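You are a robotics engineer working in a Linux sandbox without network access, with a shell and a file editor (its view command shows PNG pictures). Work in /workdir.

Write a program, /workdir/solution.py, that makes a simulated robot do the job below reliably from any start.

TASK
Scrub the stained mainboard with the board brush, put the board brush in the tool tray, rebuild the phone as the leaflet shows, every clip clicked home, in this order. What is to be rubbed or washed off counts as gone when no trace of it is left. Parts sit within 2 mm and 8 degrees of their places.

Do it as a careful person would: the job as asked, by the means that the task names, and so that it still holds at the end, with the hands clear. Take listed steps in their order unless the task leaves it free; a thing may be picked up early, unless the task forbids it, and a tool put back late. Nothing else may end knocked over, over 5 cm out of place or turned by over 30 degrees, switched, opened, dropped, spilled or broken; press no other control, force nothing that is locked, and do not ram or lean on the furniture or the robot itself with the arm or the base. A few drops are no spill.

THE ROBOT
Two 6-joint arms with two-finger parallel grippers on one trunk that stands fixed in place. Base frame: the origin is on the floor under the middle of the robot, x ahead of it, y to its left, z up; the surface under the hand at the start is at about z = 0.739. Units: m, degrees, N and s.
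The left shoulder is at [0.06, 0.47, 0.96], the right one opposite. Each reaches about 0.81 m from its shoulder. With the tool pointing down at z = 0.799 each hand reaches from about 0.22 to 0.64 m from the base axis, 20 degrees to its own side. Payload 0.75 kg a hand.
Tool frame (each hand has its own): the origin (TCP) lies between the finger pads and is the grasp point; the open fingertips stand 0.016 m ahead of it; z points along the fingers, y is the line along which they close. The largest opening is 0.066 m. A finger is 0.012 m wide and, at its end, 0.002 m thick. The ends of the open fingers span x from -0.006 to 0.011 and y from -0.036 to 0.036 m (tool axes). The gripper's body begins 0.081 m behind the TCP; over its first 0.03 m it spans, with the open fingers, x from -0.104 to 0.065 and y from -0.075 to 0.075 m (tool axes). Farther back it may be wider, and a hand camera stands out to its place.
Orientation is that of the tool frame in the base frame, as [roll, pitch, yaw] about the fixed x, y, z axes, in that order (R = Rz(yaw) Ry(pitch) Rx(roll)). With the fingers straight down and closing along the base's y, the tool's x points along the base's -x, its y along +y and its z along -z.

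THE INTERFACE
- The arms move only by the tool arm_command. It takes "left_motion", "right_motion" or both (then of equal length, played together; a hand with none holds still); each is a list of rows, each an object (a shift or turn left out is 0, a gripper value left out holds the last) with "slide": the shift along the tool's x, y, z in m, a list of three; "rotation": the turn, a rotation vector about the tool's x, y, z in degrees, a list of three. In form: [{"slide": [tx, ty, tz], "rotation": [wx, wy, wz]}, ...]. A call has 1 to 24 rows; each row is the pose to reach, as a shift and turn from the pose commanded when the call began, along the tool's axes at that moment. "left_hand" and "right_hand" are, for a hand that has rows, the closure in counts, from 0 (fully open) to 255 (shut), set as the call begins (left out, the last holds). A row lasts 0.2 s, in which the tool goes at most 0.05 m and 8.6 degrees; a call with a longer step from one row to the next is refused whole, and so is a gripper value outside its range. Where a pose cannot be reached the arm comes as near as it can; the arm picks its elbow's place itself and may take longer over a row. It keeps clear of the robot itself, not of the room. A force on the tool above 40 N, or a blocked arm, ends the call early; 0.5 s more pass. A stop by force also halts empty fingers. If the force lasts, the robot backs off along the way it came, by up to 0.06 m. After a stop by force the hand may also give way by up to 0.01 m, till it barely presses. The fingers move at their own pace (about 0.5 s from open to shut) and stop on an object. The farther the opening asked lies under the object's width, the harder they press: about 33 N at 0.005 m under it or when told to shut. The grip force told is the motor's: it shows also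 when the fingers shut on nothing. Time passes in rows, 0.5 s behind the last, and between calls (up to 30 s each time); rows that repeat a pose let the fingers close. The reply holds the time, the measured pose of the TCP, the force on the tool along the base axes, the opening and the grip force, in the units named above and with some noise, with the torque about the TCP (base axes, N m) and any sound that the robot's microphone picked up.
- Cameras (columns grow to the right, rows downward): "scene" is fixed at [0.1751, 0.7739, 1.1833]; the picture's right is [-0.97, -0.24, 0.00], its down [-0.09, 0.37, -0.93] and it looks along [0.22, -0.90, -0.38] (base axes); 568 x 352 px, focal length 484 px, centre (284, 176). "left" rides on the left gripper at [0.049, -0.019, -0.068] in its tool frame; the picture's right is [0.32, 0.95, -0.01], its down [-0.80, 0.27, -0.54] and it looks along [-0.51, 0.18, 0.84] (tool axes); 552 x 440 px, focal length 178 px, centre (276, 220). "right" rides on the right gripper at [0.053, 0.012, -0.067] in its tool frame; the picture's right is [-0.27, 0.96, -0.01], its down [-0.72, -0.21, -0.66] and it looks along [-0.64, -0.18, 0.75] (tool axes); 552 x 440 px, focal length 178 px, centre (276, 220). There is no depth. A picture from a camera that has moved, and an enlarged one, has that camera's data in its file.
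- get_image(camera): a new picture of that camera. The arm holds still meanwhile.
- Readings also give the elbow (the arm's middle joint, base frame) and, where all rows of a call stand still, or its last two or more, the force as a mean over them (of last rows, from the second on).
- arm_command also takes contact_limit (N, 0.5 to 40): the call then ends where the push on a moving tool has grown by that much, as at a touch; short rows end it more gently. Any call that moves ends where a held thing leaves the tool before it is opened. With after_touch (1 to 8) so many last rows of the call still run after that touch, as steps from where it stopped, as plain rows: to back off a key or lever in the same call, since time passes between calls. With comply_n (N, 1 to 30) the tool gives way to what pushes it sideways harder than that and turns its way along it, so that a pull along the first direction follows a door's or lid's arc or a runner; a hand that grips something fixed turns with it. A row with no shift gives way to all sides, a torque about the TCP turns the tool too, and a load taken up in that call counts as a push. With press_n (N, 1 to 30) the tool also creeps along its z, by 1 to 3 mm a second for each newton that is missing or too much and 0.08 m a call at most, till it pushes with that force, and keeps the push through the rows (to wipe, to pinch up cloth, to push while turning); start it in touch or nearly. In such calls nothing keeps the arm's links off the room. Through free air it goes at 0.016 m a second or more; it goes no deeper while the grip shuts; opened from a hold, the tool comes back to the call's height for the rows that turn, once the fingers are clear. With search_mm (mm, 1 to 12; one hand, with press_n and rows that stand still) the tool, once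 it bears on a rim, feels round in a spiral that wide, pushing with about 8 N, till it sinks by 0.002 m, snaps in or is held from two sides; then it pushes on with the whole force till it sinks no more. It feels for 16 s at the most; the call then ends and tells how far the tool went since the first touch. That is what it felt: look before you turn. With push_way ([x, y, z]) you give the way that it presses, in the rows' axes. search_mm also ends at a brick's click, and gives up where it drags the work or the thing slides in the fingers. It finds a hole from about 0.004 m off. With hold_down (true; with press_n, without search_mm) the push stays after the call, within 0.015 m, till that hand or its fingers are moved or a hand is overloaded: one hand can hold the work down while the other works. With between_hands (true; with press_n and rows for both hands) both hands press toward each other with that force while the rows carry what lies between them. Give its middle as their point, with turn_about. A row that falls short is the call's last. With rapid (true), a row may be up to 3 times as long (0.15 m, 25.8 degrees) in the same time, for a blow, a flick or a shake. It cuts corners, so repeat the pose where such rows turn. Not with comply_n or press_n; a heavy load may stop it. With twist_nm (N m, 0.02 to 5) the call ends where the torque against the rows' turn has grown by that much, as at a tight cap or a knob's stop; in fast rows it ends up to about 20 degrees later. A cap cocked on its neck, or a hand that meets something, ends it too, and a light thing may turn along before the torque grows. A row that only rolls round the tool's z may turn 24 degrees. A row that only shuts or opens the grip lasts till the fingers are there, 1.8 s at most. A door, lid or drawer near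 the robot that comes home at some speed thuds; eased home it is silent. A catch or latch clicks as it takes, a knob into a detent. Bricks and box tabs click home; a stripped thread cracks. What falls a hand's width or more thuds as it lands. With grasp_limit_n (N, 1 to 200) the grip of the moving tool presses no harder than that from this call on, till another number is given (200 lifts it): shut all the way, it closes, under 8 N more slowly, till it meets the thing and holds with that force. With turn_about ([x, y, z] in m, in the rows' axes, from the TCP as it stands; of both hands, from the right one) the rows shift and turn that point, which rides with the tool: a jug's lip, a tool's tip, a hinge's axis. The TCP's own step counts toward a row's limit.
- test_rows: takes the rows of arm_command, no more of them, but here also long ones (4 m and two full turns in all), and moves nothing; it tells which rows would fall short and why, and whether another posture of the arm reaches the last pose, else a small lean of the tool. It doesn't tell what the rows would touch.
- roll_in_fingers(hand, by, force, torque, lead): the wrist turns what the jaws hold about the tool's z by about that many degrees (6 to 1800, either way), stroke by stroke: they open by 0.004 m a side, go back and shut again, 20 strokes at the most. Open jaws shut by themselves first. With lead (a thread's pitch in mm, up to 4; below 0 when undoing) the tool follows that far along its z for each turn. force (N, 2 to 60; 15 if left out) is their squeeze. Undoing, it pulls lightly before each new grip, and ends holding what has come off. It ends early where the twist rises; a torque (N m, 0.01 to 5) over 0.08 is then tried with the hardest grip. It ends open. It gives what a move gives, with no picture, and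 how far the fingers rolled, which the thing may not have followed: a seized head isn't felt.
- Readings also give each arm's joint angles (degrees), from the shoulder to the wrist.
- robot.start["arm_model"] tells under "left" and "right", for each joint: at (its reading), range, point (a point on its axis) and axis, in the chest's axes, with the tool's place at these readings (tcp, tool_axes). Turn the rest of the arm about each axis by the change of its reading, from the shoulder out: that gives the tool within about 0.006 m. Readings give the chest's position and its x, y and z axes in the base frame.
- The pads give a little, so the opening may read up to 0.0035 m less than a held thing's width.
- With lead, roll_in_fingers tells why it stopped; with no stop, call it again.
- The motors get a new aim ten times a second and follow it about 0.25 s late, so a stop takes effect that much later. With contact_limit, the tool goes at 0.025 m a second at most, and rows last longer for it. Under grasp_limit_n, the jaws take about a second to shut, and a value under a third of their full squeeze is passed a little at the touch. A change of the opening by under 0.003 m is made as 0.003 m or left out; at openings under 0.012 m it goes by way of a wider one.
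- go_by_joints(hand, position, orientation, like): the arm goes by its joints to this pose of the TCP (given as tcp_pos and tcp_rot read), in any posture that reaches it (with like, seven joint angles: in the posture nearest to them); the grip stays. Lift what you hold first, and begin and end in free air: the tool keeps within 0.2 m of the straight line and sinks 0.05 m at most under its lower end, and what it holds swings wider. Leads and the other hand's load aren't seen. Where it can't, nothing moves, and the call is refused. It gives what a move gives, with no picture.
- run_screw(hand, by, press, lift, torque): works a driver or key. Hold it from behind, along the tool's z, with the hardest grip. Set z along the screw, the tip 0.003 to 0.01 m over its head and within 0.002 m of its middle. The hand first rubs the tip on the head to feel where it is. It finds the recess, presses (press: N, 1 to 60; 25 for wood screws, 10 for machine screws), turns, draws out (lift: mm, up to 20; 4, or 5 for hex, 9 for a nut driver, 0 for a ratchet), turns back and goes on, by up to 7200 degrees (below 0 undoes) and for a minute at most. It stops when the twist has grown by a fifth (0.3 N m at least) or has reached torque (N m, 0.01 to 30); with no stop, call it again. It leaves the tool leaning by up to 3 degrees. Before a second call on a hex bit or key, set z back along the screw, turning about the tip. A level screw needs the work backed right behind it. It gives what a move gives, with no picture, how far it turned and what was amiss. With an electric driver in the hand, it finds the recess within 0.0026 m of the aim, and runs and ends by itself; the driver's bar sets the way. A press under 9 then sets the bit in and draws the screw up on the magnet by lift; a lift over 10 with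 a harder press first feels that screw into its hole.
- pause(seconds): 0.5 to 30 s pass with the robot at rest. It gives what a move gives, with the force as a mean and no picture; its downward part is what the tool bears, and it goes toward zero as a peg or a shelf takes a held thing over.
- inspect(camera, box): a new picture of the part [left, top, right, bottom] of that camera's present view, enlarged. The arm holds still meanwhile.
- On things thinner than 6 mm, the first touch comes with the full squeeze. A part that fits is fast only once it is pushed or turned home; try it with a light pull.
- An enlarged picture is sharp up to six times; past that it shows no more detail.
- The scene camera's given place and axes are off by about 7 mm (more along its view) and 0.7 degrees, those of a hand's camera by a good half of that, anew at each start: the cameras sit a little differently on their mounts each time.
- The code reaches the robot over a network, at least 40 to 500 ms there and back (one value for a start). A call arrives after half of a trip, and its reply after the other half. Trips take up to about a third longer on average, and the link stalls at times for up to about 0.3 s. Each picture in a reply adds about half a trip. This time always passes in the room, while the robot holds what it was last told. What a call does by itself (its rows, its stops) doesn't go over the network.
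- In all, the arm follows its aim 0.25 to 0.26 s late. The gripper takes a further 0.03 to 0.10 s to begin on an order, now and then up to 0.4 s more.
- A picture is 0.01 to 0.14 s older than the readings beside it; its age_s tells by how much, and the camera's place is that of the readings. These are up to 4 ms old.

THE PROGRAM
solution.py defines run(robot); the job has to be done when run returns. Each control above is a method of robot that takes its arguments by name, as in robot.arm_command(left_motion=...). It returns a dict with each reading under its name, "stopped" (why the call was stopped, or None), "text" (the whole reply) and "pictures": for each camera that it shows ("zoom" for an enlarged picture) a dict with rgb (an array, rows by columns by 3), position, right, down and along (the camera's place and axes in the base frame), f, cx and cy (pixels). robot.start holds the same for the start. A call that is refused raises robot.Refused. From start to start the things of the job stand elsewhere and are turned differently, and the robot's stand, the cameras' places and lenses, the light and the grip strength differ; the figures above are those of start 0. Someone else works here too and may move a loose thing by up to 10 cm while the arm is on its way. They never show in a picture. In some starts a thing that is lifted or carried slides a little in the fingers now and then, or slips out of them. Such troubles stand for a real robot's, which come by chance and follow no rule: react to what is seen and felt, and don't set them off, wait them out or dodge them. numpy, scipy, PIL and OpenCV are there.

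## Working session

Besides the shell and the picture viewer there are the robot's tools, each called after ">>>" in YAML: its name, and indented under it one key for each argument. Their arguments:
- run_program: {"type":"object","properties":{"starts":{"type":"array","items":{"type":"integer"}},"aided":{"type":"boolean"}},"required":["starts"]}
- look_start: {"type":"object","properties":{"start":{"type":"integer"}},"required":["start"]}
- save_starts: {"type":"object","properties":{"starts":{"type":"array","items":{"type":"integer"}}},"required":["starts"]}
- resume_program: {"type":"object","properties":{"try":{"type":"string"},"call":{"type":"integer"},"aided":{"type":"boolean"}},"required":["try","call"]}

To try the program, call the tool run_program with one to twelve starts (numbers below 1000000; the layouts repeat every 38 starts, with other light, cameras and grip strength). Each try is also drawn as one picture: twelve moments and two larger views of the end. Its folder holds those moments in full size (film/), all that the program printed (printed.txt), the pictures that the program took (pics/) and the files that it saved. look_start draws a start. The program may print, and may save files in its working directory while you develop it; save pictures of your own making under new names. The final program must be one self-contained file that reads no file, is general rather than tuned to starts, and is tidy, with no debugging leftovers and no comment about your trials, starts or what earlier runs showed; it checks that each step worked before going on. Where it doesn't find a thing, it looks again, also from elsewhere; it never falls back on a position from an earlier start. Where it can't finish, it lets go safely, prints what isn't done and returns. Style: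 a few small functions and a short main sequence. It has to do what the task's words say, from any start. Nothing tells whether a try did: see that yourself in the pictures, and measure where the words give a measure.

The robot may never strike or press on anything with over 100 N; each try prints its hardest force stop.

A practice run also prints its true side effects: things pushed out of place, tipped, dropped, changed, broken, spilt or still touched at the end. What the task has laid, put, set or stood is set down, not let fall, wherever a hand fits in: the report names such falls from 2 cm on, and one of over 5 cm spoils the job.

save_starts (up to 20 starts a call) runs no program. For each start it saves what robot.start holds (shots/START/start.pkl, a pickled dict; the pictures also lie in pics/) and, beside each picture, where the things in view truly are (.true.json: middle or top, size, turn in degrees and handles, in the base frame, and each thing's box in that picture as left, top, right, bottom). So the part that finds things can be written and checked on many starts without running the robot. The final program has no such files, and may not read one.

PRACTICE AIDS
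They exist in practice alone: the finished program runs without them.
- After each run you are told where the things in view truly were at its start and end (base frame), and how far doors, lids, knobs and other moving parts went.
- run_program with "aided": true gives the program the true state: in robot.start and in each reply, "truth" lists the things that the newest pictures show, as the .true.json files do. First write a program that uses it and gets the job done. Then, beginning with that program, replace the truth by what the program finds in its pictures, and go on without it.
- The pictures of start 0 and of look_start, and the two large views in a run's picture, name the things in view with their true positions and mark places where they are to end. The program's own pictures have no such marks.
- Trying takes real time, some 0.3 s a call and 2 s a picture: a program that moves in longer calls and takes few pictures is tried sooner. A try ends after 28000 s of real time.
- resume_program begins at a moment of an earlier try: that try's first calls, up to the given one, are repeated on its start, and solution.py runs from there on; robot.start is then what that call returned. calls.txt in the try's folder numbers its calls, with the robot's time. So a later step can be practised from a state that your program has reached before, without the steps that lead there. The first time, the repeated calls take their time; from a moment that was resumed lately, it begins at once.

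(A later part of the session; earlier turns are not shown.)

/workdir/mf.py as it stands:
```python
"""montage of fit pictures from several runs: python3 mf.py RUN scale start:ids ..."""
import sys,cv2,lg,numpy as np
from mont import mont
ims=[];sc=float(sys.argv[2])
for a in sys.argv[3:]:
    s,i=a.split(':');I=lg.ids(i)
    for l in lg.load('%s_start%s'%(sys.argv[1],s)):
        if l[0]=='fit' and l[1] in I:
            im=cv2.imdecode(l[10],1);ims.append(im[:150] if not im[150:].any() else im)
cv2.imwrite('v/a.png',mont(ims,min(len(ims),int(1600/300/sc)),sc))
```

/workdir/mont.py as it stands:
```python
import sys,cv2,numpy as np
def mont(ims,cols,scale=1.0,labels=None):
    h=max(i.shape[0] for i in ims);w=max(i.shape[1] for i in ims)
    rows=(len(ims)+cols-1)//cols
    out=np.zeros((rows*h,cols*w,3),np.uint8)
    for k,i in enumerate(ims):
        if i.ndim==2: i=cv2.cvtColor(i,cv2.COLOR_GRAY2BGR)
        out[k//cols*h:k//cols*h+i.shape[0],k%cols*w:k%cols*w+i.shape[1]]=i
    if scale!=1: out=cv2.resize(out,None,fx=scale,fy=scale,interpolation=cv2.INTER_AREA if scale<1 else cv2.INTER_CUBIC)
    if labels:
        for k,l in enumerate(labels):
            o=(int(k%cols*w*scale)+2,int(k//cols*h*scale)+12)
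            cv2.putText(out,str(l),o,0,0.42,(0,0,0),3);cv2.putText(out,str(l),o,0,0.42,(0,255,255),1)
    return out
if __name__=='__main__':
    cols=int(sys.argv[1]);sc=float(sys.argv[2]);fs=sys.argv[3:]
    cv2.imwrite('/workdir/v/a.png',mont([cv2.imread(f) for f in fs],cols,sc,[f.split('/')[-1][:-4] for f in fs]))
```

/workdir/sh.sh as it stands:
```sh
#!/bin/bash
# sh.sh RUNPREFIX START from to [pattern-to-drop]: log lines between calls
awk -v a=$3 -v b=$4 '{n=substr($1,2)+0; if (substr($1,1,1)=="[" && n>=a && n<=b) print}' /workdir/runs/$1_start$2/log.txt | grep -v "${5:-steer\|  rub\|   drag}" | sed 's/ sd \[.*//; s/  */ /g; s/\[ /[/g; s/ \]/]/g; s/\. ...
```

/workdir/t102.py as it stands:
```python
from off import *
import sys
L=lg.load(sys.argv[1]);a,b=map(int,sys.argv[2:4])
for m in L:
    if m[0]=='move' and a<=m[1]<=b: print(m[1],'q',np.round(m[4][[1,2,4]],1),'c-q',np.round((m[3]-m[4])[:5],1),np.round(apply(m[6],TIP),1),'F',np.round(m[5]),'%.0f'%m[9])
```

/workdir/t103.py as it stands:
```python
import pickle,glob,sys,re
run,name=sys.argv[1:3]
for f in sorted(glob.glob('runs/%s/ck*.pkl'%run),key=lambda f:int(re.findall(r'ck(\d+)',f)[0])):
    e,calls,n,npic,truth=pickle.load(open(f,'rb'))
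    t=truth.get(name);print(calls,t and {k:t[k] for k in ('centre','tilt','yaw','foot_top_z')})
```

```bash
cd /workdir && W=170 ./sh.sh 051 484 1104 1160 "xxxx" | head -90; timeout 60 python3 t102.py 051_start484 1114 1152
```

```text
[1108] fit 142 l phone frame q 0.69 s 0.7 [0.05 -0.49 0.12 -0.14 -0.02 0.06]
[1112] fit 143 l phone frame q 0.68 s 0.9 [-0.05 0.11 0.03 0.04 -0.03 -0.03]
[1117] load 0.90 0.93
[1117] fit 144 l wide held q 0.90 s 1.2 [-0.17 0.01 -0.26 -0.04 1.87 0.06]
[1117] fit 145 l phone frame q 0.72 s 1.7 [-0.13 0.36 -0.19 0.09 0.01 0.02]
[1120] TEXT ['heard: snap']
[1142] steer 25 from [-0.27 0.03 -1.72 0.86 -1.79 -0.09] to [-0.92 -0.06 -1.95 -0.06 0.67 0.04] q [49 65 37 -16 54 -145.]
[1144] load 0.61 0.84
[1144] fit 146 l wide held q 0.84 s 0.8 [0.4 -0.04 1.54 -0.48 -7.25 -0.47]
[1144] fit 147 l phone frame q 0.44 s 2.9 [0.01 0.16 0.55 0.07 -0.03 -0.4]
[1144] TROUBLE the wide has swung round in the fingers
[1149] steer 1 from [2.68 0.62 0.57 -0.12 -0.82 0.07] to [2.58 0.47 0.55 -0.19 -0.8 0.13] q [62 44 86 -16 71 -28.]
[1158] INSPECT 148 wide h54 score 1.55 like 2 [299.5 139.5 5.2] off 1 tilt 9 yaw -95 true [303 143.] 4 85.0
1114 q [68.5 29.7 60.7] c-q [ 0.2 -1.2  0.1 -0.2 -0.7] [544.7  -0.1 775.1] F [-13.  15.   3.] 10
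1118 q [68.6 30.1 60.2] c-q [ 0.3 -0.5 -0.4 -0.2  0. ] [544.4   0.1 772.1] F [-11.  13.   4.] 10
1119 q [67.6 31.1 59.5] c-q [-0.  -1.9 -1.5  0.1  0.6] [545.4  -1.3 778.7] F [ 16. -19.  -5.] 10
1120 q [67.2 33.4 57.5] c-q [ 0.   0.3 -2.8  0.1  1.8] [544.1  -0.2 770.7] F [ 12. -14.   2.] 10
1121 q [66.2 34.6 57.1] c-q [ 0.  -1.9 -1.7 -0.1  0.5] [544.    0.4 775.7] F [ 16. -18.  -6.] 10
1122 q [66.  36.1 55.5] c-q [ 0.   0.  -2.   0.2  1. ] [543.9   0.6 770.9] F [ 4. -3.  3.] 10
1123 q [65.5 36.7 55.2] c-q [ 0.  -2.3 -1.1  0.1  0.2] [543.9   0.5 773.4] F [ 13. -14.  -6.] 10
1124 q [65.4 37.2 54.6] c-q [ 0.  -1.3 -1.  -0.1  0.3] [543.7   0.3 771.5] F [ 6. -6. -2.] 10
1125 q [65.1 38.  54. ] c-q [ 0.  -2.3 -1.3 -0.1  0.5] [543.7   0.4 771.6] F [ 4. -3. -7.] 10
1126 q [65.1 37.9 54. ] c-q [ 0.  -2.6 -0.5 -0.2 -0.2] [543.8   0.4 771.8] F [ 5. -5. -7.] 10
1127 q [65.1 37.9 54. ] c-q [ 0.  -2.6 -0.5 -0.2 -0.1] [543.8   0.4 771.8] F [ 6. -6. -7.] 10
1128 q [65.1 37.9 54. ] c-q [ 0.  -2.7 -0.5 -0.2 -0.1] [543.8   0.4 771.8] F [ 5. -6. -7.] 10
1129 q [65.  37.9 54.1] c-q [ 0.  -2.7 -0.5 -0.1 -0.2] [543.9   0.5 772.7] F [ 8. -9. -7.] 10
1130 q [64.9 38.4 53.6] c-q [ 0.  -1.3 -1.   0.   0.2] [543.8   0.6 771.5] F [-7.  8. -1.] 10
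1131 q [64.9 38.  53.8] c-q [ 0.  -2.8 -0.1 -0.1 -0.4] [544.6  -0.3 774. ] F [ 12. -16.  -4.] 10
1132 q [64.8 37.6 54.5] c-q [-0.  -1.4 -0.1  0.1 -0.6] [544.8   0.1 777.2] F [-13.  16.   2.] 10
1133 q [65.  37.5 54. ] c-q [ 0.  -0.1 -0.4  0.1  0.1] [545.7  -1.1 776. ] F [-12.  13.   8.] 10
1134 q [65.1 37.3 54.2] c-q [ 0.  -0.2 -0.3  0.3  0.2] [545.7  -1.1 776. ] F [-6.  7.  8.] 10
1135 q [65.1 37.3 54.2] c-q [ 0.  -0.  -0.5  0.2  0.4] [545.7  -1.1 776. ] F [-6.  7.  7.] 10
1136 q [64.9 37.7 53.7] c-q [ 0.   0.2 -0.9  0.3  0.9] [545.9  -1.3 775.8] F [  8. -10.   8.] 10
1137 q [64.9 37.9 53.7] c-q [ 0.   0.2 -0.7  0.3  0.5] [545.7  -1.  775.6] F [-3.  5.  5.] 10
1138 q [65.1 37.3 54.2] c-q [ 0.  -0.1  0.   0.2 -0.1] [545.6  -0.9 775.5] F [-9. 11.  8.] 10
1139 q [65.1 37.3 54.2] c-q [ 0.   0.1 -0.5  0.3  0.4] [545.6  -0.9 775.5] F [-10.  12.   8.] 10
1140 q [65.1 37.3 54.2] c-q [ 0.   0.2 -0.5  0.3  0.4] [545.6  -0.9 775.5] F [-9. 11.  8.] 10
1141 q [65.1 37.3 54.2] c-q [ 0.   0.2 -0.5  0.3  0.4] [545.6  -0.9 775.5] F [-9. 12.  8.] 10
1142 q [65.1 37.4 54.3] c-q [ 0.  -1.3 -0.6  0.3  0.5] [545.3  -0.6 775.5] F [ 11. -13.   0.] 10
1145 q [64.1 37.4 55.4] c-q [ 0.  -2.6 -1.  -0.  -0.2] [544.5   0.2 784.6] F [ 0. -1. -5.] 10
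1147 q [39.3 85.7 74.8] c-q [-0.  -2.3  0.1  0.3 -0.1] [300.5 140.9 789.1] F [  7. -10.  -6.] 10
1148 q [43.5 86.  70.9] c-q [-0.3 -0.3 -0.2  0.  -0.2] [300.1 143.3 752.9] F [-1. -1.  8.] 10
1149 q [43.5 86.  70.9] c-q [ 0.  -1.  -0.4 -0.4 -0.2] [300.2 143.3 752.9] F [ 0. -2.  2.] 10
1150 q [43.8 85.6 71.3] c-q [ 0.1  0.6 -0.3 -0.1 -0.8] [300.3 143.2 752.7] F [-6. 10. 16.] 10
1151 q [43.9 85.5 71.6] c-q [-0.1 -1.  -0.2 -0.  -0. ] [299.  143.  752.8] F [-2.  3.  2.] 14
1152 q [42.  85.5 73.4] c-q [ 0.1 -2.  -0.2  0.1  0.3] [299.5 142.8 768.8] F [ 5. -8. -5.] 14
```

```bash
cd /workdir && W=150 ./sh.sh 051 478 2490 3060 "fit \|steer" | head -70; timeout 60 python3 t103.py 051_start478 "fingerprint sensor" | tail -4
```

```text
[2498] INSPECT 374 fingerprint sensor h280 score 0.71 like 2 [614.2 202.9 -2.2] off 5 tilt 88 yaw 170 true [319 -103.] 90 24.0
[2507] INSPECT 375 fingerprint sensor h280 score 0.67 like 2 [574.9 -344.2 8.] off 28 tilt 80 yaw 78 true [319 -103.] 90 24.0
[2516] INSPECT 376 fingerprint sensor h280 score 0.42 like 2 [718.4 394.4 -1.7] off 24 tilt 77 yaw -10 true [319 -103.] 90 24.0
[2522] INSPECT 377 fingerprint sensor h280 score 0.61 like 2 [499.2 205.6 8.9] off 13 tilt 107 yaw -102 true [319 -103.] 90 24.0
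[2528] INSPECT 378 fingerprint sensor h280 score 0.54 like 2 [594.1 102.6 12.7] off 2 tilt 149 yaw 4 true [319 -103.] 90 24.0
[2535] plan fingerprint sensor left STOP [-253 -40 0.] [66 50 0.] 11.6 cost 14.3
[2557] FEEL fingerprint sensor 0.16 lean -40 left [2.8 -2.9 10.8]
[2564] before [0.62 -0.53 -0.04 0.2 0.58 0.03] low 0.44 [-0.7 0.7 6.3]
[2565] SHUT fingerprint sensor 0.0 of 11.6
[2565] TROUBLE the fingers missed the fingerprint sensor
[2579] INSPECT 385 fingerprint sensor h50 score 1.01 like 2 [451.6 -82.5 31.5] off 1 tilt 179 yaw 1 true [319 -103.] 90 24.0
[2587] INSPECT 388 fingerprint sensor h50 score 1.07 like 4 [450.4 -81.4 33.1] off 2 tilt 179 yaw 1 true [319 -103.] 90 24.0
[2597] CHANGES [5.24 4.74 3.54 2.31 1.72]
[2603] INSPECT 389 fingerprint sensor h50 score 0.69 like 2 [316.4 -104 4.7] off 4 tilt 89 yaw 23 true [319 -103.] 90 24.0
[2609] INSPECT 390 fingerprint sensor h50 score 0.62 like 4 [316.6 -104 5.] off 4 tilt 89 yaw 23 true [319 -103.] 90 24.0
[2615] INSPECT 391 fingerprint sensor h50 score 0.10 like 2 [436.8 64.1 14.3] off 10 tilt 157 yaw 74 true [319 -103.] 90 24.0
[2626] INSPECT 394 fingerprint sensor h50 score 0.52 like 2 [432.1 -96.5 27.] off 9 tilt 165 yaw 7 true [319 -103.] 90 24.0
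[2634] INSPECT 397 fingerprint sensor h50 score 0.92 like 2 [460.2 -46.5 27.8] off 11 tilt 173 yaw -4 true [319 -103.] 90 24.0
[2642] INSPECT 400 fingerprint sensor h50 score 0.82 like 4 [460.2 -47.3 28.3] off 12 tilt 10 yaw -0 true [319 -103.] 90 24.0
[2650] INSPECT 403 fingerprint sensor h50 score 0.57 like 2 [399.7 -69.7 21.3] off 6 tilt 79 yaw 118 true [319 -103.] 90 24.0
[2658] INSPECT 406 fingerprint sensor h50 score 0.60 like 2 [414.8 -87.2 31.] off 8 tilt 87 yaw 117 true [319 -103.] 90 24.0
[2674] INSPECT 407 fingerprint sensor h280 score 0.54 like 2 [595.1 102.7 13.1] off 8 tilt 131 yaw -136 true [319 -103.] 90 24.0
[2680] INSPECT 408 fingerprint sensor h280 score 0.61 like 2 [451.5 65.5 9.4] off 6 tilt 161 yaw 7 true [319 -103.] 90 24.0
[2686] INSPECT 409 fingerprint sensor h280 score 0.60 like 2 [529.5 56.1 7.4] off 8 tilt 137 yaw -10 true [319 -103.] 90 24.0
[2702] INSPECT 410 fingerprint sensor h280 score 0.68 like 2 [511.9 -158.8 27.3] off 8 tilt 143 yaw 156 true [319 -103.] 90 24.0
[2711] INSPECT 411 fingerprint sensor h280 score 0.59 like 2 [529.5 56.4 7.6] off 6 tilt 135 yaw -13 true [319 -103.] 90 24.0
[2717] INSPECT 412 fingerprint sensor h280 score 0.67 like 2 [588.3 51.6 15.8] off 8 tilt 137 yaw -12 true [319 -103.] 90 24.0
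[2729] INSPECT 415 fingerprint sensor h50 score 1.03 like 2 [451.8 -82.4 31.6] off 1 tilt 179 yaw -0 true [319 -103.] 90 24.0
[2737] INSPECT 418 fingerprint sensor h50 score 1.06 like 4 [451.9 -83 33.6] off 2 tilt 179 yaw -175 true [319 -103.] 90 24.0
[2833] INSPECT 419 fingerprint sensor h280 score 0.49 like 2 [545.9 -379.8 23.9] off 20 tilt 94 yaw -114 true [319 -103.] 90 24.0
[2839] INSPECT 420 fingerprint sensor h280 score 0.71 like 2 [567.7 -365.5 20.8] off 23 tilt 36 yaw -7 true [319 -103.] 90 24.0
[2845] INSPECT 421 fingerprint sensor h280 score 0.89 like 2 [645.5 -314 -1.1] off 18 tilt 70 yaw 92 true [319 -103.] 90 24.0
[2851] INSPECT 422 fingerprint sensor h50 score 0.47 like 2 [663.8 -308.2 8.7] off 18 tilt 80 yaw -59 true [319 -103.] 90 24.0
[2857] INSPECT 423 fingerprint sensor h280 score 0.61 like 2 [513.8 -339.3 20.9] off 3 tilt 52 yaw -132 true [319 -103.] 90 24.0
[2863] INSPECT 424 fingerprint sensor h280 score 0.82 like 2 [314.4 -104.6 6.2] off 2 tilt 91 yaw 24 true [319 -103.] 90 24.0
[2869] INSPECT 425 fingerprint sensor h50 score 0.70 like 2 [316 -105.5 5.9] off 1 tilt 91 yaw 24 true [319 -103.] 90 24.0
[2875] INSPECT 426 fingerprint sensor h50 score 0.49 like 4 [316.8 -107.1 5.7] off 2 tilt 87 yaw -157 true [319 -103.] 90 24.0
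[2881] INSPECT 427 fingerprint sensor h280 score 0.64 like 2 [705.7 -332.3 -4.9] off 18 tilt 123 yaw -23 true [319 -103.] 90 24.0
[2887] INSPECT 428 fingerprint sensor h280 score 0.93 like 2 [526.9 -495.1 24.8] off 19 tilt 73 yaw 75 true [319 -103.] 90 24.0
[2893] INSPECT 429 fingerprint sensor h50 score 0.80 like 2 [527.1 -498.2 27.7] off 3 tilt 75 yaw 70 true [319 -103.] 90 24.0
[2899] INSPECT 430 fingerprint sensor h50 score 0.58 like 4 [506.2 -492.7 19.6] off 23 tilt 16 yaw 3 true [319 -103.] 90 24.0
[2908] INSPECT 431 fingerprint sensor h280 score 0.64 like 2 [451.2 66.4 11.2] off 1 tilt 163 yaw -3 true [319 -103.] 90 24.0
[3001] INSPECT 432 fingerprint sensor h280 score 0.68 like 2 [315 -106.3 6.3] off 3 tilt 87 yaw -156 true [319 -103.] 90 24.0
[3007] INSPECT 433 fingerprint sensor h280 score 0.41 like 2 [547.6 -377.3 22.2] off 22 tilt 93 yaw -115 true [319 -103.] 90 24.0
[3013] INSPECT 434 fingerprint sensor h280 score 0.78 like 2 [754.9 -188.5 14.1] off 22 tilt 171 yaw 1 true [319 -103.] 90 24.0
[3019] INSPECT 435 fingerprint sensor h280 score 1.00 like 2 [659.3 -297.6 4.4] off 18 tilt 63 yaw 97 true [319 -103.] 90 24.0
[3025] INSPECT 436 fingerprint sensor h50 score 0.48 like 2 [651 -303.1 26.] off 11 tilt 80 yaw 85 true [319 -103.] 90 24.0
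[3031] INSPECT 437 fingerprint sensor h280 score 0.59 like 2 [567.5 -365.3 18.4] off 9 tilt 11 yaw -3 true [319 -103.] 90 24.0
[3037] INSPECT 438 fingerprint sensor h280 score 0.57 like 2 [731.6 -342.6 2.8] off 20 tilt 95 yaw 172 true [319 -103.] 90 24.0
[3043] INSPECT 439 fingerprint sensor h280 score 0.64 like 2 [506.4 -164.5 31.6] off 6 tilt 155 yaw 7 true [319 -103.] 90 24.0
[3052] INSPECT 440 fingerprint sensor h280 score 0.41 like 2 [718.8 394.4 -2.6] off 25 tilt 77 yaw -9 true [319 -103.] 90 24.0
[3052] FAILED fingerprint sensor the fingerprint sensor is nowhere to be seen
[3055] CHECKPOINT 14 coin motor cpu 690
1860 {'centre': [0.45, 0.073, 0.748], 'tilt': 0, 'yaw': -75.0, 'foot_top_z': [0.747, 0.749]}
3055 {'centre': [0.319, -0.103, 0.74], 'tilt': 90, 'yaw': 24.0, 'foot_top_z': [0.733, 0.747]}
3067 {'centre': [0.319, -0.103, 0.74], 'tilt': 90, 'yaw': 24.0, 'foot_top_z': [0.733, 0.747]}
3079 {'centre': [0.319, -0.103, 0.74], 'tilt': 90, 'yaw': 24.0, 'foot_top_z': [0.733, 0.747]}
```

```bash
cd /workdir && W=150 ./sh.sh 051 468 2900 3260 "fit \|steer" | head -70; timeout 60 python3 t103.py 051_start468 "back cover" | tail -3
```

```text
[2903] MISFIT 401 coin motor q 0.49 c 0.00 [0.1 0.4 -0.7 2.6 -0.7 0.8] [-66.4 -24.1 3 102.] tilt 0
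[2903] CHECKPOINT 15 earpiece cpu 480
[2916] MISFIT 405 earpiece q 0.61 c 0.00 [0.2 -0.2 0 0.2 1.7 -0.] [-66.6 -9 3 0.] tilt 0
[2916] CHECKPOINT 16 back cover cpu 482
[2925] INSPECT 406 back cover h280 score 1.49 like 2 [660.2 -309.1 14.8] off 7 tilt 0 yaw -103 true [662 -301.] 0 -102.0
[2932] INSPECT 407 back cover h126 score 1.62 like 2 [658.1 -309.3 14.4] off 2 tilt 0 yaw -103 true [662 -301.] 0 -102.0
[2939] plan back cover right direct [-193 -40 0.] [-173 -40 -5.] 32.3 cost 10.8
[2962] FEEL back cover -1.77 lean -40 right [0 -0.2 4.6]
[2978] before [-0.34 0.69 -0.03 0.95 0.3 -1.09] low 0.69 [1.7 -0.2 -1.3]
[2979] SHUT back cover 31.5 of 32.3
[2981] rose 19.4
[2983] load 0.84 0.84
[2985] TEXT ['stopped in row 4 (right hand): the held thing left the tool; the commanded pose is now the measured one']
[2985] TROUBLE stopped in row 4 (right hand): the held thing left the tool; the commanded pose is now the measured one
[2997] INSPECT 414 back cover h126 score -0.02 like 2 [497 26.4 70.1] off 33 tilt 16 yaw 172 true [496 -19.] 25 -86.0
[3006] CHANGES [24.71 10.66]
[3012] INSPECT 415 back cover h126 score 1.36 like 2 [496.7 -22.9 14.1] off 33 tilt 25 yaw -87 true [496 -19.] 25 -86.0
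[3019] plan back cover left STOP [3 20 0.] [-1 -5 0.] 32.3 cost 3.2
[3042] before [-1.33 -2.27 -0.71 1.06 -0.1 0.57] low 16.24 [-2.9 5 3.1]
[3043] SHUT back cover 13.3 of 32.3
[3048] TROUBLE the back cover left the tool
[3060] INSPECT 420 back cover h126 score 1.34 like 2 [501.1 -26.5 14.2] off 10 tilt 25 yaw -84 true [499 -23.] 25 -84.0
[3067] plan back cover left STOP [-84 0 25.] [-81 -0 0.] 48.8 cost 3.4
[3090] before [-2.98 2.5 -1.77 -0.16 -0.46 -0.24] low 1.06 [-3.1 4.6 2.3]
[3091] SHUT back cover 17.1 of 48.8
[3094] TROUBLE the back cover left the tool
[3106] INSPECT 425 back cover h126 score 1.33 like 2 [500.9 -26.6 14.7] off 6 tilt 25 yaw -84 true [499 -23.] 25 -84.0
[3113] plan back cover left STOP [-174 -25 -0.] [-173 -0 -0.] 32.3 cost 3.5
[3138] before [1.69 4.24 -0.08 -0.47 0.15 -0.17] low 15.72 [-2.2 1.7 2.1]
[3139] SHUT back cover 0.0 of 32.3
[3139] TROUBLE the fingers missed the back cover
[3151] INSPECT 429 back cover h126 score 1.33 like 2 [501 -26.3 14.4] off 2 tilt 25 yaw -84 true [499 -23.] 25 -84.0
[3158] plan back cover left STOP [-264 -10 -25.] [87 -10 0.] 48.8 cost 3.9
[3183] before [4.37 -2.69 -1.65 0.46 0.79 -0.08] low 1.91 [-5 5.8 6.3]
[3184] SHUT back cover 12.2 of 48.8
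[3186] TROUBLE the back cover left the tool
[3198] INSPECT 434 back cover h126 score 1.34 like 2 [501.5 -26.1 14.] off 4 tilt 25 yaw -84 true [499 -23.] 25 -84.0
[3205] plan back cover right STOP [-264 25 -25.] [88 25 -0.] 48.8 cost 4.5
[3228] before [-1.98 -1.38 -2.38 -0.65 -0.57 -0.73] low 2.11 [-13.1 -13.5 10.]
[3229] SHUT back cover 16.7 of 48.8
[3232] TROUBLE the back cover left the tool
[3241] INSPECT 439 back cover h126 score 1.34 like 2 [497.3 -27.4 13.7] off 5 tilt 24 yaw -84 true [496 -24.] 23 -83.0
[3248] plan back cover left STOP [-84 20 24.] [-84 20 0.] 48.8 cost 4.8
[3250] n use
2891 {'centre': [0.662, -0.301, 0.757], 'tilt': 0, 'yaw': -102.0, 'foot_top_z': [0.756, 0.758]}
2903 {'centre': [0.662, -0.301, 0.757], 'tilt': 0, 'yaw': -102.0, 'foot_top_z': [0.756, 0.758]}
2916 {'centre': [0.662, -0.301, 0.757], 'tilt': 0, 'yaw': -102.0, 'foot_top_z': [0.756, 0.758]}
```

```bash
cd /workdir && ls runs/051_start468 | head -20; timeout 60 python3 mf.py 051 0.8 468:417,418,419,422,423,424,431,432,433
```

```text
calls.txt
change2589.png
change3006.png
ck1083.pkl
ck1275.pkl
ck1493.pkl
ck168.pkl
ck1848.pkl
ck2093.pkl
ck2367.pkl
ck2517.pkl
ck2747.pkl
ck2891.pkl
ck2903.pkl
ck2916.pkl
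ck332.pkl
ck401.pkl
ck559.pkl
ck666.pkl
ck843.pkl
```

View /workdir/v/a.png

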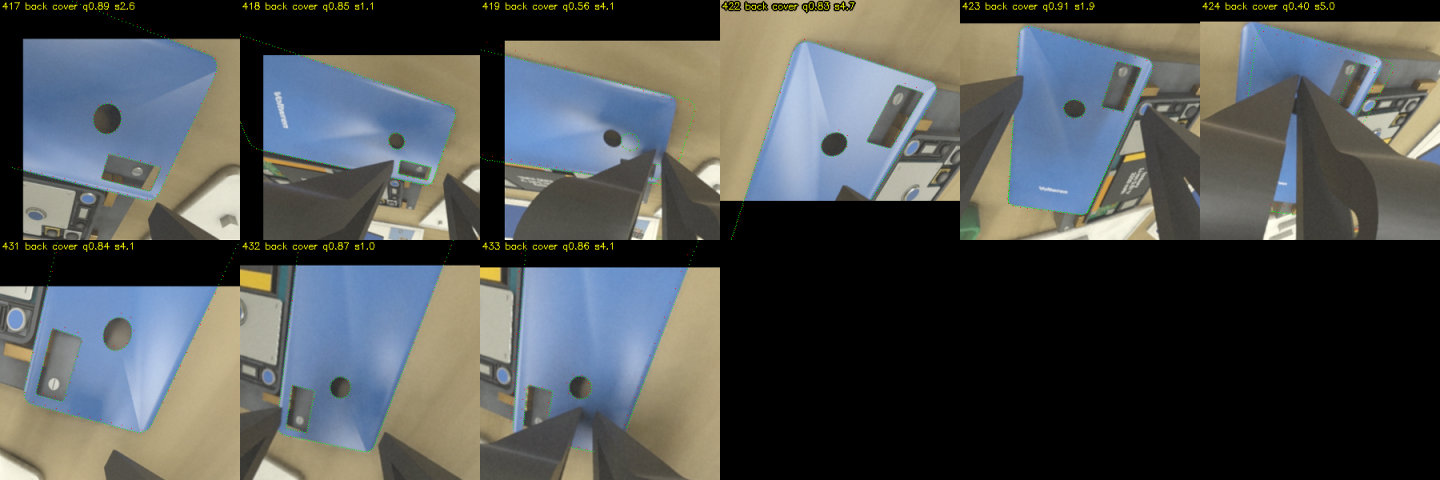

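```bash
cd /workdir && W=170 ./sh.sh 051 474 700 830 "steer" | head -30; W=170 ./sh.sh 051 474 990 1480 "fit " | grep -v "INSPECT" | head -50; W=170 ./sh.sh 051 474 2290 3000 "steer" | grep -v "h280" | head -60
```

```text
[702] fit 101 l phone frame q 0.72 s 3.8 [0.18 0.14 0.7 0.07 0.06 -0.]
[712] touch left [0.48 -1.02 0.24] height 0.20
[713] CHECKPOINT 5 wide cpu 84
[719] INSPECT 102 wide h280 score 1.79 like 2 [333.5 102.6 4.1] off 2 tilt 1 yaw 174 true [328 101.] 0 174.0
[725] INSPECT 103 wide h54 score 1.73 like 2 [332.6 102.4 4.3] off 1 tilt 0 yaw 83 true [328 101.] 0 174.0
[732] plan wide left direct [-187 40 0.] [-26 40 -0.] 10.75 cost 4.9
[741] fit 104 l wide q 0.49 s 0.9 [0.08 1.65 -1.71 -0.14 0.08 0.88]
[744] fit 105 l wide q 0.57 s 0.5 [-0.21 0.55 -0.64 -0.04 -0.08 -0.18]
[748] fit 106 l wide q 0.23 s 0.7 [0.23 -1.28 0.79 -0.05 0.03 -0.06]
[748] TROUBLE the wide is not where it was
[758] INSPECT 107 wide h54 score 1.74 like 2 [332.8 102.3 3.9] off 1 tilt 1 yaw 173 true [328 101.] 0 174.0
[765] plan wide left direct [-187 40 0.] [-26 40 -0.] 10.75 cost 4.9
[774] fit 108 l wide q 0.49 s 0.9 [2.01 -0.19 -1.25 0.06 0.14 0.85]
[777] fit 109 l wide q 0.58 s 0.6 [0.39 0.24 -0.55 -0.07 0.04 -0.28]
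[781] fit 110 l wide q 0.22 s 0.7 [-1.56 -0.33 0.85 0.03 0.03 -0.06]
[781] TROUBLE the wide is not where it was
[791] INSPECT 111 wide h54 score 1.73 like 2 [332.7 102.1 4.] off 1 tilt 0 yaw -7 true [328 101.] 0 174.0
[798] plan wide left direct [-187 40 0.] [-26 40 -0.] 10.75 cost 4.9
[807] fit 112 l wide q 0.48 s 0.8 [-1.77 0.42 -1.27 -0.07 -0.14 0.72]
[810] fit 113 l wide q 0.58 s 0.6 [-0.39 -0.15 -0.61 0.07 -0.03 -0.23]
[814] fit 114 l wide q 0.24 s 0.7 [1.52 0.17 0.92 -0.02 -0.05 -0.08]
[814] TROUBLE the wide is not where it was
[824] INSPECT 115 wide h54 score 1.74 like 2 [332.7 102.1 3.9] off 1 tilt 0 yaw -7 true [328 101.] 0 174.0
[996] plan main right direct [-246 35 0.] [64 35 -0.] 12.7 cost 4.9
[1003] TEXT ["right hand out of reach, approached as far as the arm can: row 13 (row 13: the arm would meet the robot's body; short by 0.011 m and 2.0 degrees)"]
[1011] TEXT ["right hand out of reach, approached as far as the arm can: row 4 (row 4: the arm would meet the robot's body; short by 0.005 m and 0.0 degrees)"]
[1015] TEXT ["right hand out of reach, approached as far as the arm can: row 1 (row 1: the arm would meet the robot's body; short by 0.011 m and 1.0 degrees)"]
[1017] TEXT ["right hand out of reach, approached as far as the arm can: row 1 (row 1: the arm would meet the robot's body; short by 0.011 m and 1.0 degrees)"]
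[1019] TEXT ["right hand out of reach, approached as far as the arm can: row 1 (row 1: the arm would meet the robot's body; short by 0.012 m and 1.0 degrees)"]
[1022] TEXT ["right hand out of reach, approached as far as the arm can: row 1 (row 1: the arm would meet the robot's body; short by 0.015 m and 1.0 degrees)"]
[1024] TEXT ["right hand out of reach, approached as far as the arm can: row 1 (row 1: the arm would meet the robot's body; short by 0.013 m and 1.0 degrees)"]
[1026] TEXT ["right hand out of reach, approached as far as the arm can: row 1 (row 1: the arm would meet the robot's body; short by 0.015 m and 1.0 degrees)"]
[1028] TEXT ["right hand out of reach, approached as far as the arm can: row 1 (row 1: the arm would meet the robot's body; short by 0.013 m and 1.0 degrees)"]
[1030] TEXT ["right hand out of reach, approached as far as the arm can: row 1 (row 1: the arm would meet the robot's body; short by 0.015 m and 1.0 degrees)"]
[1032] TEXT ["right hand out of reach, approached as far as the arm can: row 1 (row 1: the arm would meet the robot's body; short by 0.014 m and 1.0 degrees)"]
[1034] TEXT ["right hand out of reach, approached as far as the arm can: row 1 (row 1: the arm would meet the robot's body; short by 0.016 m and 1.0 degrees)"]
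[1036] TEXT ["right hand out of reach, approached as far as the arm can: row 1 (row 1: the arm would meet the robot's body; short by 0.015 m and 1.0 degrees)"]
[1038] TEXT ["right hand out of reach, approached as far as the arm can: row 1 (row 1: the arm would meet the robot's body; short by 0.014 m and 1.0 degrees)"]
[1040] TEXT ["right hand out of reach, approached as far as the arm can: row 1 (row 1: the arm would meet the robot's body; short by 0.013 m and 1.0 degrees)"]
[1042] steer 15 from [1.44 -0.09 -12.55 0.29 -0.29 -0.81] to [-1.34 1.48 -4.39 0.29 0.33 0.18] q [61 39 99 57 32 -99.]
[1042] TROUBLE the fingers do not get over the main
[1058] plan main right direct [-246 35 0.] [64 35 -0.] 12.7 cost 4.9
[1065] TEXT ["right hand out of reach, approached as far as the arm can: row 12 (row 12: the arm would meet the robot's body; short by 0.005 m and 1.0 degrees)"]
[1073] TEXT ["right hand out of reach, approached as far as the arm can: row 3 (row 3: the arm would meet the robot's body; short by 0.005 m and 0.0 degrees)"]
[1078] TEXT ["right hand out of reach, approached as far as the arm can: row 8 (row 8: the arm would meet the robot's body; short by 0.007 m and 0.0 degrees)"]
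[1080] TEXT ["right hand out of reach, approached as far as the arm can: row 1 (row 1: the arm would meet the robot's body; short by 0.017 m and 2.0 degrees)"]
[1082] TEXT ["right hand out of reach, approached as far as the arm can: row 1 (row 1: the arm would meet the robot's body; short by 0.015 m and 2.0 degrees)"]
[1084] TEXT ["right hand out of reach, approached as far as the arm can: row 1 (row 1: the arm would meet the robot's body; short by 0.014 m and 1.0 degrees)"]
[1087] TEXT ["right hand out of reach, approached as far as the arm can: row 1 (row 1: the arm would meet the robot's body; short by 0.019 m and 2.0 degrees)"]
[1089] TEXT ["right hand out of reach, approached as far as the arm can: row 1 (row 1: the arm would meet the robot's body; short by 0.014 m and 1.0 degrees)"]
[1091] TEXT ["right hand out of reach, approached as far as the arm can: row 1 (row 1: the arm would meet the robot's body; short by 0.015 m and 1.0 degrees)"]
[1093] TEXT ["right hand out of reach, approached as far as the arm can: row 1 (row 1: the arm would meet the robot's body; short by 0.015 m and 1.0 degrees)"]
[1095] TEXT ["right hand out of reach, approached as far as the arm can: row 1 (row 1: the arm would meet the robot's body; short by 0.013 m and 1.0 degrees)"]
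[1097] TEXT ["right hand out of reach, approached as far as the arm can: row 1 (row 1: the arm would meet the robot's body; short by 0.015 m and 2.0 degrees)"]
[1099] TEXT ["right hand out of reach, approached as far as the arm can: row 1 (row 1: the arm would meet the robot's body; short by 0.014 m and 1.0 degrees)"]
[1101] TEXT ["right hand out of reach, approached as far as the arm can: row 1 (row 1: the arm would meet the robot's body; short by 0.014 m and 2.0 degrees)"]
[1103] TEXT ["right hand out of reach, approached as far as the arm can: row 1 (row 1: the arm would meet the robot's body; short by 0.014 m and 2.0 degrees)"]
[1105] TEXT ["right hand out of reach, approached as far as the arm can: row 1 (row 1: the arm would meet the robot's body; short by 0.015 m and 2.0 degrees)"]
[1107] steer 15 from [3.82 1.27 -6.93 0.33 -0.95 -0.3] to [0.36 2.34 -4.29 0.45 0.19 -0.19] q [61 39 100 57 32 -99.]
[1107] TROUBLE the fingers do not get over the main
[1123] plan main right direct [-66 -35 0.] [-116 -35 0.] 12.7 cost 4.9
[1135] TEXT ["right hand out of reach, approached as far as the arm can: row 6 (row 6: the arm would meet the robot's body; short by 0.003 m and 0.0 degrees)"]
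[1138] TEXT ["right hand out of reach, approached as far as the arm can: row 3 (row 3: the arm would meet the robot's body; short by 0.018 m and 1.0 degrees)"]
[1140] TEXT ["right hand out of reach, approached as far as the arm can: row 5 (row 5: the arm would meet the robot's body; short by 0.011 m and 0.0 degrees)"]
[1143] TEXT ["right hand out of reach, approached as far as the arm can: row 6 (row 6: the arm would meet the robot's body; short by 0.009 m and 0.0 degrees)"]
[1145] TEXT ["right hand out of reach, approached as far as the arm can: row 1 (row 1: the arm would meet the robot's body; short by 0.009 m and 0.0 degrees)"]
[1147] TEXT ["right hand out of reach, approached as far as the arm can: row 1 (row 1: the arm would meet the robot's body; short by 0.028 m and 1.0 degrees)"]
[1149] TEXT ["right hand out of reach, approached as far as the arm can: row 1 (row 1: the arm would meet the robot's body; short by 0.024 m and 1.0 degrees)"]
[1152] TEXT ["right hand out of reach, approached as far as the arm can: row 1 (row 1: the arm would meet the robot's body; short by 0.021 m and 0.0 degrees)"]
[1154] TEXT ["right hand out of reach, approached as far as the arm can: row 1 (row 1: the arm would meet the robot's body; short by 0.013 m and 2.0 degrees)"]
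[1156] TEXT ["right hand out of reach, approached as far as the arm can: row 1 (row 1: the arm would meet the robot's body; short by 0.01 m and 1.0 degrees)"]
[1158] TEXT ["right hand out of reach, approached as far as the arm can: row 1 (row 1: the arm would meet the robot's body; short by 0.013 m and 2.0 degrees)"]
[1160] TEXT ["right hand out of reach, approached as far as the arm can: row 1 (row 1: the arm would meet the robot's body; short by 0.013 m and 2.0 degrees)"]
[2328] INSPECT 276 flat battery h91 score 0.72 like 2 [401.9 -416.4 12.4] off 7 tilt 20 yaw -157 true [632 -259.] 0 113.0
[2377] plan flat battery right STOP [27 -10 -11.] [30 7 0.] 55.2 cost 0.9
[2386] fit 282 r flat battery q 0.56 s 0.9 [0.51 -0.13 -0.46 0.35 -1.04 1.57]
[2389] fit 283 r flat battery q 0.39 s 3.0 [0.8 0.43 1.12 -1.01 0.92 0.49]
[2393] fit 284 r flat battery q 0.00 s 8.1 [0.28 -0.08 -0.71 -1.28 -0.46 -0.74]
[2393] TROUBLE the flat battery is not where it was
[2402] INSPECT 285 flat battery h91 score 0.74 like 2 [401.4 -402.2 10.8] off 13 tilt 177 yaw 122 true [632 -259.] 0 113.0
[2408] CHANGES [1.87 1.67 1.12]
[2414] INSPECT 286 flat battery h91 score 0.67 like 2 [645.8 -325.2 14.3] off 23 tilt 4 yaw -66 true [632 -259.] 0 113.0
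[2420] INSPECT 287 flat battery h91 score 0.53 like 2 [663.5 -424 -2.8] off 17 tilt 2 yaw 130 true [632 -259.] 0 113.0
[2426] INSPECT 288 flat battery h91 score 0.56 like 2 [687.8 -184.2 15.7] off 16 tilt 179 yaw -49 true [632 -259.] 0 113.0
[2470] INSPECT 293 flat battery h91 score 0.69 like 2 [402.7 -403.6 9.8] off 12 tilt 172 yaw -55 true [632 -259.] 0 113.0
[2579] INSPECT 296 flat battery h91 score 0.90 like 2 [301.8 -270.7 20.2] off 18 tilt 3 yaw -148 true [632 -259.] 0 113.0
[2723] INSPECT 305 flat battery h91 score 0.84 like 2 [752.3 -283.1 21.4] off 4 tilt 179 yaw 117 true [632 -259.] 0 113.0
[2735] INSPECT 307 flat battery h91 score 0.76 like 2 [418.6 -445.7 2.] off 21 tilt 3 yaw -149 true [632 -259.] 0 113.0
[2753] INSPECT 310 flat battery h91 score 0.83 like 2 [392.8 -422.3 21.2] off 29 tilt 13 yaw -149 true [632 -259.] 0 113.0
[2784] plan flat battery right direct [32 10 2.] [64 12 -0.] 55.2 cost 4.7
[2793] fit 314 r flat battery q 0.48 s 2.7 [3.82 2.12 -3.25 1.54 -4.94 -0.34]
[2796] fit 315 r flat battery q 0.41 s 1.8 [0.17 -0.01 1.63 -0.07 -0.07 0.06]
[2800] fit 316 r flat battery q 0.18 s 2.5 [-0.67 0.28 0.73 -0.05 0.08 0.24]
[2800] TROUBLE the flat battery is not where it was
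[2809] INSPECT 317 flat battery h91 score 0.68 like 2 [307.4 -280.5 9.7] off 10 tilt 15 yaw -151 true [632 -259.] 0 113.0
[2815] CHANGES [4.61 3.77 2.28]
[2821] INSPECT 318 flat battery h91 score 0.66 like 2 [644.4 -325.7 12.9] off 21 tilt 5 yaw -66 true [632 -259.] 0 113.0
[2827] INSPECT 319 flat battery h91 score 0.57 like 2 [660.7 -424.3 3.6] off 20 tilt 174 yaw 131 true [632 -259.] 0 113.0
[2833] INSPECT 320 flat battery h91 score 0.56 like 2 [687.7 -183.4 16.5] off 15 tilt 179 yaw -49 true [632 -259.] 0 113.0
[2839] INSPECT 321 flat battery h91 score 0.65 like 2 [654.6 -320.9 13.2] off 29 tilt 3 yaw -66 true [632 -259.] 0 113.0
[2845] INSPECT 322 flat battery h91 score 0.58 like 2 [673 -425.2 -0.2] off 16 tilt 1 yaw 40 true [632 -259.] 0 113.0
[2854] INSPECT 323 flat battery h91 score 0.17 like 2 [684.9 77.4 13.8] off 4 tilt 29 yaw -74 true [632 -259.] 0 113.0
[2901] INSPECT 328 flat battery h91 score 0.76 like 2 [315.3 -287.5 7.1] off 13 tilt 18 yaw -143 true [632 -259.] 0 113.0
[2907] INSPECT 329 flat battery h91 score 0.84 like 2 [306.8 -279.2 13.7] off 9 tilt 22 yaw -148 true [632 -259.] 0 113.0
[2914] plan flat battery right STOP [35 -10 8.] [34 -30 -0.] 55.2 cost 1.4
[2922] fit 330 r flat battery q 0.48 s 5.3 [-1.17 -0.33 -2.77 5.44 -14.4 -0.92]
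[2925] fit 331 r flat battery q 0.23 s 6.1 [-1.66 1.62 3.54 -1.82 0.78 0.24]
[2925] TROUBLE the flat battery is not where it was
[2934] INSPECT 332 flat battery h91 score 0.74 like 2 [309.8 -285.8 12.8] off 8 tilt 14 yaw -149 true [632 -259.] 0 113.0
[2939] CHANGES []
[2945] INSPECT 333 flat battery h91 score 0.69 like 2 [646 -325.2 13.8] off 23 tilt 5 yaw -66 true [632 -259.] 0 113.0
[2951] INSPECT 334 flat battery h91 score 0.59 like 2 [657.5 -421.4 4.7] off 23 tilt 6 yaw 128 true [632 -259.] 0 113.0
[2957] INSPECT 335 flat battery h91 score 0.56 like 2 [687.9 -184.1 15.7] off 16 tilt 178 yaw -49 true [632 -259.] 0 113.0
[2963] INSPECT 336 flat battery h91 score 0.65 like 2 [645.1 -325.5 13.5] off 18 tilt 4 yaw -66 true [632 -259.] 0 113.0
[2969] INSPECT 337 flat battery h91 score 0.58 like 2 [673.2 -425 -0.4] off 16 tilt 2 yaw 41 true [632 -259.] 0 113.0
[2978] INSPECT 338 flat battery h91 score 0.46 like 2 [669.9 89.2 39.4] off 22 tilt 148 yaw -77 true [632 -259.] 0 113.0
```

```bash
cd /workdir && W=150 ./sh.sh 051 493 790 1330 "fit \|steer" | head -70; tail -3 runs/051_start493/calls.txt | cut -c1-150; for s in 468 471 474 478 480 484 486 487 488 490 491 493; do tail -1 runs/051_start$s/calls.txt | cut -c1-50; done
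```

```text
[795] touch right [0.19 0.89 0.17] height 0.15
[796] CHECKPOINT 4 earpiece cpu 234
[805] INSPECT 106 earpiece h280 score 1.86 like 2 [575.4 59.6 12.1] off 2 tilt 1 yaw 104 true [578 65.] 0 -76.0
[811] INSPECT 107 earpiece h53 score 1.80 like 2 [577.1 57.9 14.3] off 2 tilt 1 yaw 104 true [578 65.] 0 -76.0
[818] plan earpiece left STOP [-256 -30 0.] [4 -30 0.] 13.8 cost 4.7
[838] FEEL earpiece 0.06 lean -30 left [7.8 -3.4 11.2]
[862] before [-0.58 0.4 1.97 0.61 1.26 -0.31] low -1.04 [3.6 -2.5 -1.2]
[863] SHUT earpiece 0.0 of 13.8
[863] TROUBLE the fingers missed the earpiece
[873] INSPECT 112 earpiece h53 score 0.96 like 2 [582 53.1 3.2] off 7 tilt 3 yaw 82 true [583 60.] 45 -99.0
[880] INSPECT 113 earpiece h53 score 1.33 like 4 [581.8 54.2 7.2] off 6 tilt 47 yaw 83 true [583 60.] 45 -99.0
[888] plan earpiece left STOP [-187 -30 0.] [-56 -25 0.] 7.4 cost 11.0
[928] before [3.09 -0.34 -3.17 -1.75 -1.79 -0.27] low 6.79 [-0.4 1.7 0.]
[929] SHUT earpiece 0.0 of 7.4
[929] TROUBLE the fingers missed the earpiece
[939] INSPECT 118 earpiece h53 score 1.47 like 2 [579.2 55.4 5.1] off 4 tilt 1 yaw 90 true [580 63.] 0 -90.0
[939] plan earpiece left direct [0 35 0.] [-36 35 0.] 7.4 cost 4.5
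[960] FEEL earpiece 8.82 lean 34 left [-0.7 -0.9 15.1]
[984] before [-4.41 0.62 -2.65 0.85 1.91 -0.61] low 5.45 [11.8 -9.6 -0.8]
[985] SHUT earpiece 0.0 of 7.4
[985] TROUBLE the fingers missed the earpiece
[994] INSPECT 123 earpiece h53 score 1.50 like 2 [576.1 56.6 5.1] off 5 tilt 1 yaw 90 true [577 64.] 0 -90.0
[994] plan earpiece left direct [-180 -35 0.] [-216 -35 -0.] 7.4 cost 4.6
[1026] FEEL earpiece 0.71 lean -36 left [-0.8 2 13.4]
[1050] before [0.12 -2.32 1.1 -1.74 1.16 -0.41] low 0.01 [4.4 -5.2 1.1]
[1051] SHUT earpiece 13.2 of 7.4
[1051] TROUBLE the fingers missed the earpiece
[1061] INSPECT 128 earpiece h53 score 1.55 like 2 [580.5 52.8 5.1] off 2 tilt 1 yaw 94 true [582 60.] 0 -86.0
[1068] plan earpiece left direct [4 40 0.] [-36 40 0.] 7.4 cost 7.6
[1091] FEEL earpiece 3.91 lean 42 left [3.6 -4 14.1]
[1115] before [-2.12 -1.13 -3.34 -1.47 -0.74 -0.44] low 4.79 [0.4 1.8 0.8]
[1116] SHUT earpiece 0.0 of 7.4
[1116] TROUBLE the fingers missed the earpiece
[1125] INSPECT 133 earpiece h53 score 1.60 like 2 [577.9 55.7 5.1] off 5 tilt 1 yaw 94 true [579 63.] 0 -86.0
[1132] plan earpiece left direct [-176 -35 0.] [-216 -35 -0.] 7.4 cost 6.9
[1148] TROUBLE the earpiece is not where it was
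[1158] INSPECT 137 earpiece h53 score 1.82 like 2 [583.7 51.7 5.4] off 7 tilt 0 yaw 95 true [585 59.] 0 -85.0
[1165] plan earpiece left STOP [-85 45 0.] [-165 45 0.] 13.8 cost 9.4
[1181] TROUBLE the earpiece is not where it was
[1190] INSPECT 141 earpiece h53 score 0.86 like 2 [584 52.5 19.4] off 2 tilt 167 yaw -98 true [590 59.] 90 -83.0
[1196] INSPECT 142 earpiece h53 score 1.77 like 4 [587 51.8 11.5] off 4 tilt 90 yaw 99 true [590 59.] 90 -83.0
[1204] plan earpiece left STOP [9 45 0.] [63 50 0.] 7.4 cost 13.8
[1242] before [0.5 -0.39 0.29 -0.04 -0.93 0.31] low 5.03 [9.5 -11.5 -2.1]
[1243] SHUT earpiece 6.3 of 7.4
[1245] rose 18.3
[1257] INSPECT 148 earpiece h53 score 1.67 like 2 [340.9 93.8 6.4] off 4 tilt 90 yaw 155 true [343 102.] 90 -25.0
[1264] plan earpiece left STOP [65 -35 0.] [67 50 0.] 7.4 cost 4.4
[1285] before [-0.05 -0.16 0.06 0.23 0.62 -0.09] low 5.50 [5.4 -2.8 -0.6]
[1286] SHUT earpiece 6.3 of 7.4
[1288] rose 17.1
[1301] INSPECT 154 earpiece h53 score 1.89 like 2 [297.9 96.3 -0.7] off 1 tilt 1 yaw 157 true [299 102.] 0 -23.0
[1301] plan earpiece left direct [67 30 0.] [-36 30 0.] 7.4 cost 3.8
[1321] FEEL earpiece 0.41 lean 30 left [-3.5 6.5 11.8]
[1326] before [0.06 -0.07 0.21 -0.32 0.23 -0.36] low 0.70 [1.3 -4.8 -2.2]
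[1327] SHUT earpiece 6.3 of 7.4
[1329] rose 19.3
2468 4242.3 s arm_command
2469 4243.5 s arm_command
2470 4244.7 s arm_command
3250 4111.1 s go_by_joints
2224 3513.0 s go_by_joints
3158 4096.4 s arm_command
3169 4136.4 s arm_command
2334 3051.3 s go_by_joints
2431 4382.4 s arm_command
2928 4014.1 s arm_command
3037 3632.6 s go_by_joints
2722 3355.4 s go_by_joints
2766 4004.7 s pause
2572 4361.8 s go_by_joints
2470 4244.7 s arm_command
```

```bash
cd /workdir && W=150 ./sh.sh 051 474 2050 2380 "steer\|fit " | head -40; ls runs/051_start474 | grep -v "^ck\|fit\|insp" | head -30; sed -n '/def scan/,/def /p' src/z_debug.py
```

```text
[2050] INSPECT 260 flat battery h280 score 0.65 like 2 [633 -255.5 16.3] off 6 tilt 6 yaw 113 true [632 -259.] 0 113.0
[2056] INSPECT 261 flat battery h280 score 0.73 like 2 [703 -214.5 8.1] off 9 tilt 1 yaw -63 true [632 -259.] 0 113.0
[2062] INSPECT 262 flat battery h280 score 0.69 like 2 [432.5 -461.8 10.5] off 16 tilt 21 yaw -149 true [632 -259.] 0 113.0
[2068] INSPECT 263 flat battery h280 score -1.71 like 2 [333 -281.5 -48.5] off 1 tilt 4 yaw -149 true [632 -259.] 0 113.0
[2074] INSPECT 264 flat battery h280 score 0.77 like 2 [341.1 -318 -0.5] off 15 tilt 10 yaw -151 true [632 -259.] 0 113.0
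[2170] INSPECT 265 flat battery h280 score 0.68 like 2 [633.1 -255.7 16.6] off 3 tilt 6 yaw 113 true [632 -259.] 0 113.0
[2176] INSPECT 266 flat battery h280 score 0.78 like 2 [331.7 -308.1 20.8] off 18 tilt 17 yaw -150 true [632 -259.] 0 113.0
[2183] INSPECT 267 flat battery h280 score 0.71 like 2 [450.7 -485.3 24.1] off 35 tilt 36 yaw -151 true [632 -259.] 0 113.0
[2189] INSPECT 268 flat battery h280 score 0.60 like 2 [278 -213.3 32.6] off 12 tilt 44 yaw -143 true [632 -259.] 0 113.0
[2195] INSPECT 269 flat battery h280 score 0.74 like 2 [444.8 -481.4 14.6] off 26 tilt 23 yaw -149 true [632 -259.] 0 113.0
[2201] INSPECT 270 flat battery h280 score 0.73 like 2 [282.2 -234.6 2.2] off 16 tilt 15 yaw -150 true [632 -259.] 0 113.0
[2210] INSPECT 271 flat battery h280 score 0.42 like 2 [714 198.6 39.] off 35 tilt 29 yaw -123 true [632 -259.] 0 113.0
[2216] INSPECT 272 flat battery h280 score 0.64 like 2 [699.9 172.8 0.5] off 34 tilt 172 yaw -32 true [632 -259.] 0 113.0
[2309] INSPECT 273 flat battery h280 score 0.67 like 2 [633.1 -255.7 16.2] off 3 tilt 6 yaw 113 true [632 -259.] 0 113.0
[2316] INSPECT 274 flat battery h280 score 0.76 like 2 [742.7 -297.7 17.8] off 23 tilt 11 yaw 32 true [632 -259.] 0 113.0
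[2322] INSPECT 275 flat battery h280 score 0.83 like 2 [404 -423.6 12.2] off 7 tilt 5 yaw -150 true [632 -259.] 0 113.0
[2328] INSPECT 276 flat battery h91 score 0.72 like 2 [401.9 -416.4 12.4] off 7 tilt 20 yaw -157 true [632 -259.] 0 113.0
[2337] INSPECT 277 flat battery h280 score 0.47 like 2 [757.4 220.7 1.] off 23 tilt 8 yaw -155 true [632 -259.] 0 113.0
[2346] INSPECT 278 flat battery h280 score 0.79 like 2 [303.9 -265.7 17.3] off 18 tilt 5 yaw -148 true [632 -259.] 0 113.0
[2352] INSPECT 279 flat battery h280 score 0.59 like 2 [219.5 -128.7 19.9] off 23 tilt 162 yaw 89 true [632 -259.] 0 113.0
[2361] INSPECT 280 flat battery h280 score 0.66 like 2 [611.2 429 16.4] off 1 tilt 171 yaw 31 true [632 -259.] 0 113.0
[2370] INSPECT 281 flat battery h280 score 0.79 like 2 [383.7 -389.3 8.6] off 16 tilt 2 yaw -149 true [632 -259.] 0 113.0
[2377] plan flat battery right STOP [27 -10 -11.] [30 7 0.] 55.2 cost 0.9
calls.txt
change2408.png
change2815.png
change2939.png
film
film.png
log.txt
log00000.pkl
log00344.pkl
log00693.pkl
pics
printed.txt
room1058.png
room1123.png
room1189.png
room1255.png
room1349.png
room1415.png
room1665.png
room168.png
room1899.png
room2377.png
room2784.png
room2914.png
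room511.png
room614.png
room732.png
room765.png
room798.png
room831.png
    def scan(c, scan, arm):
        c.keep('scan', c.calls, arm.view.ids, arm.view.screens, arm.eye, scan.plane, scan.half)

    @classmethod
    def room(c, image, room):
```

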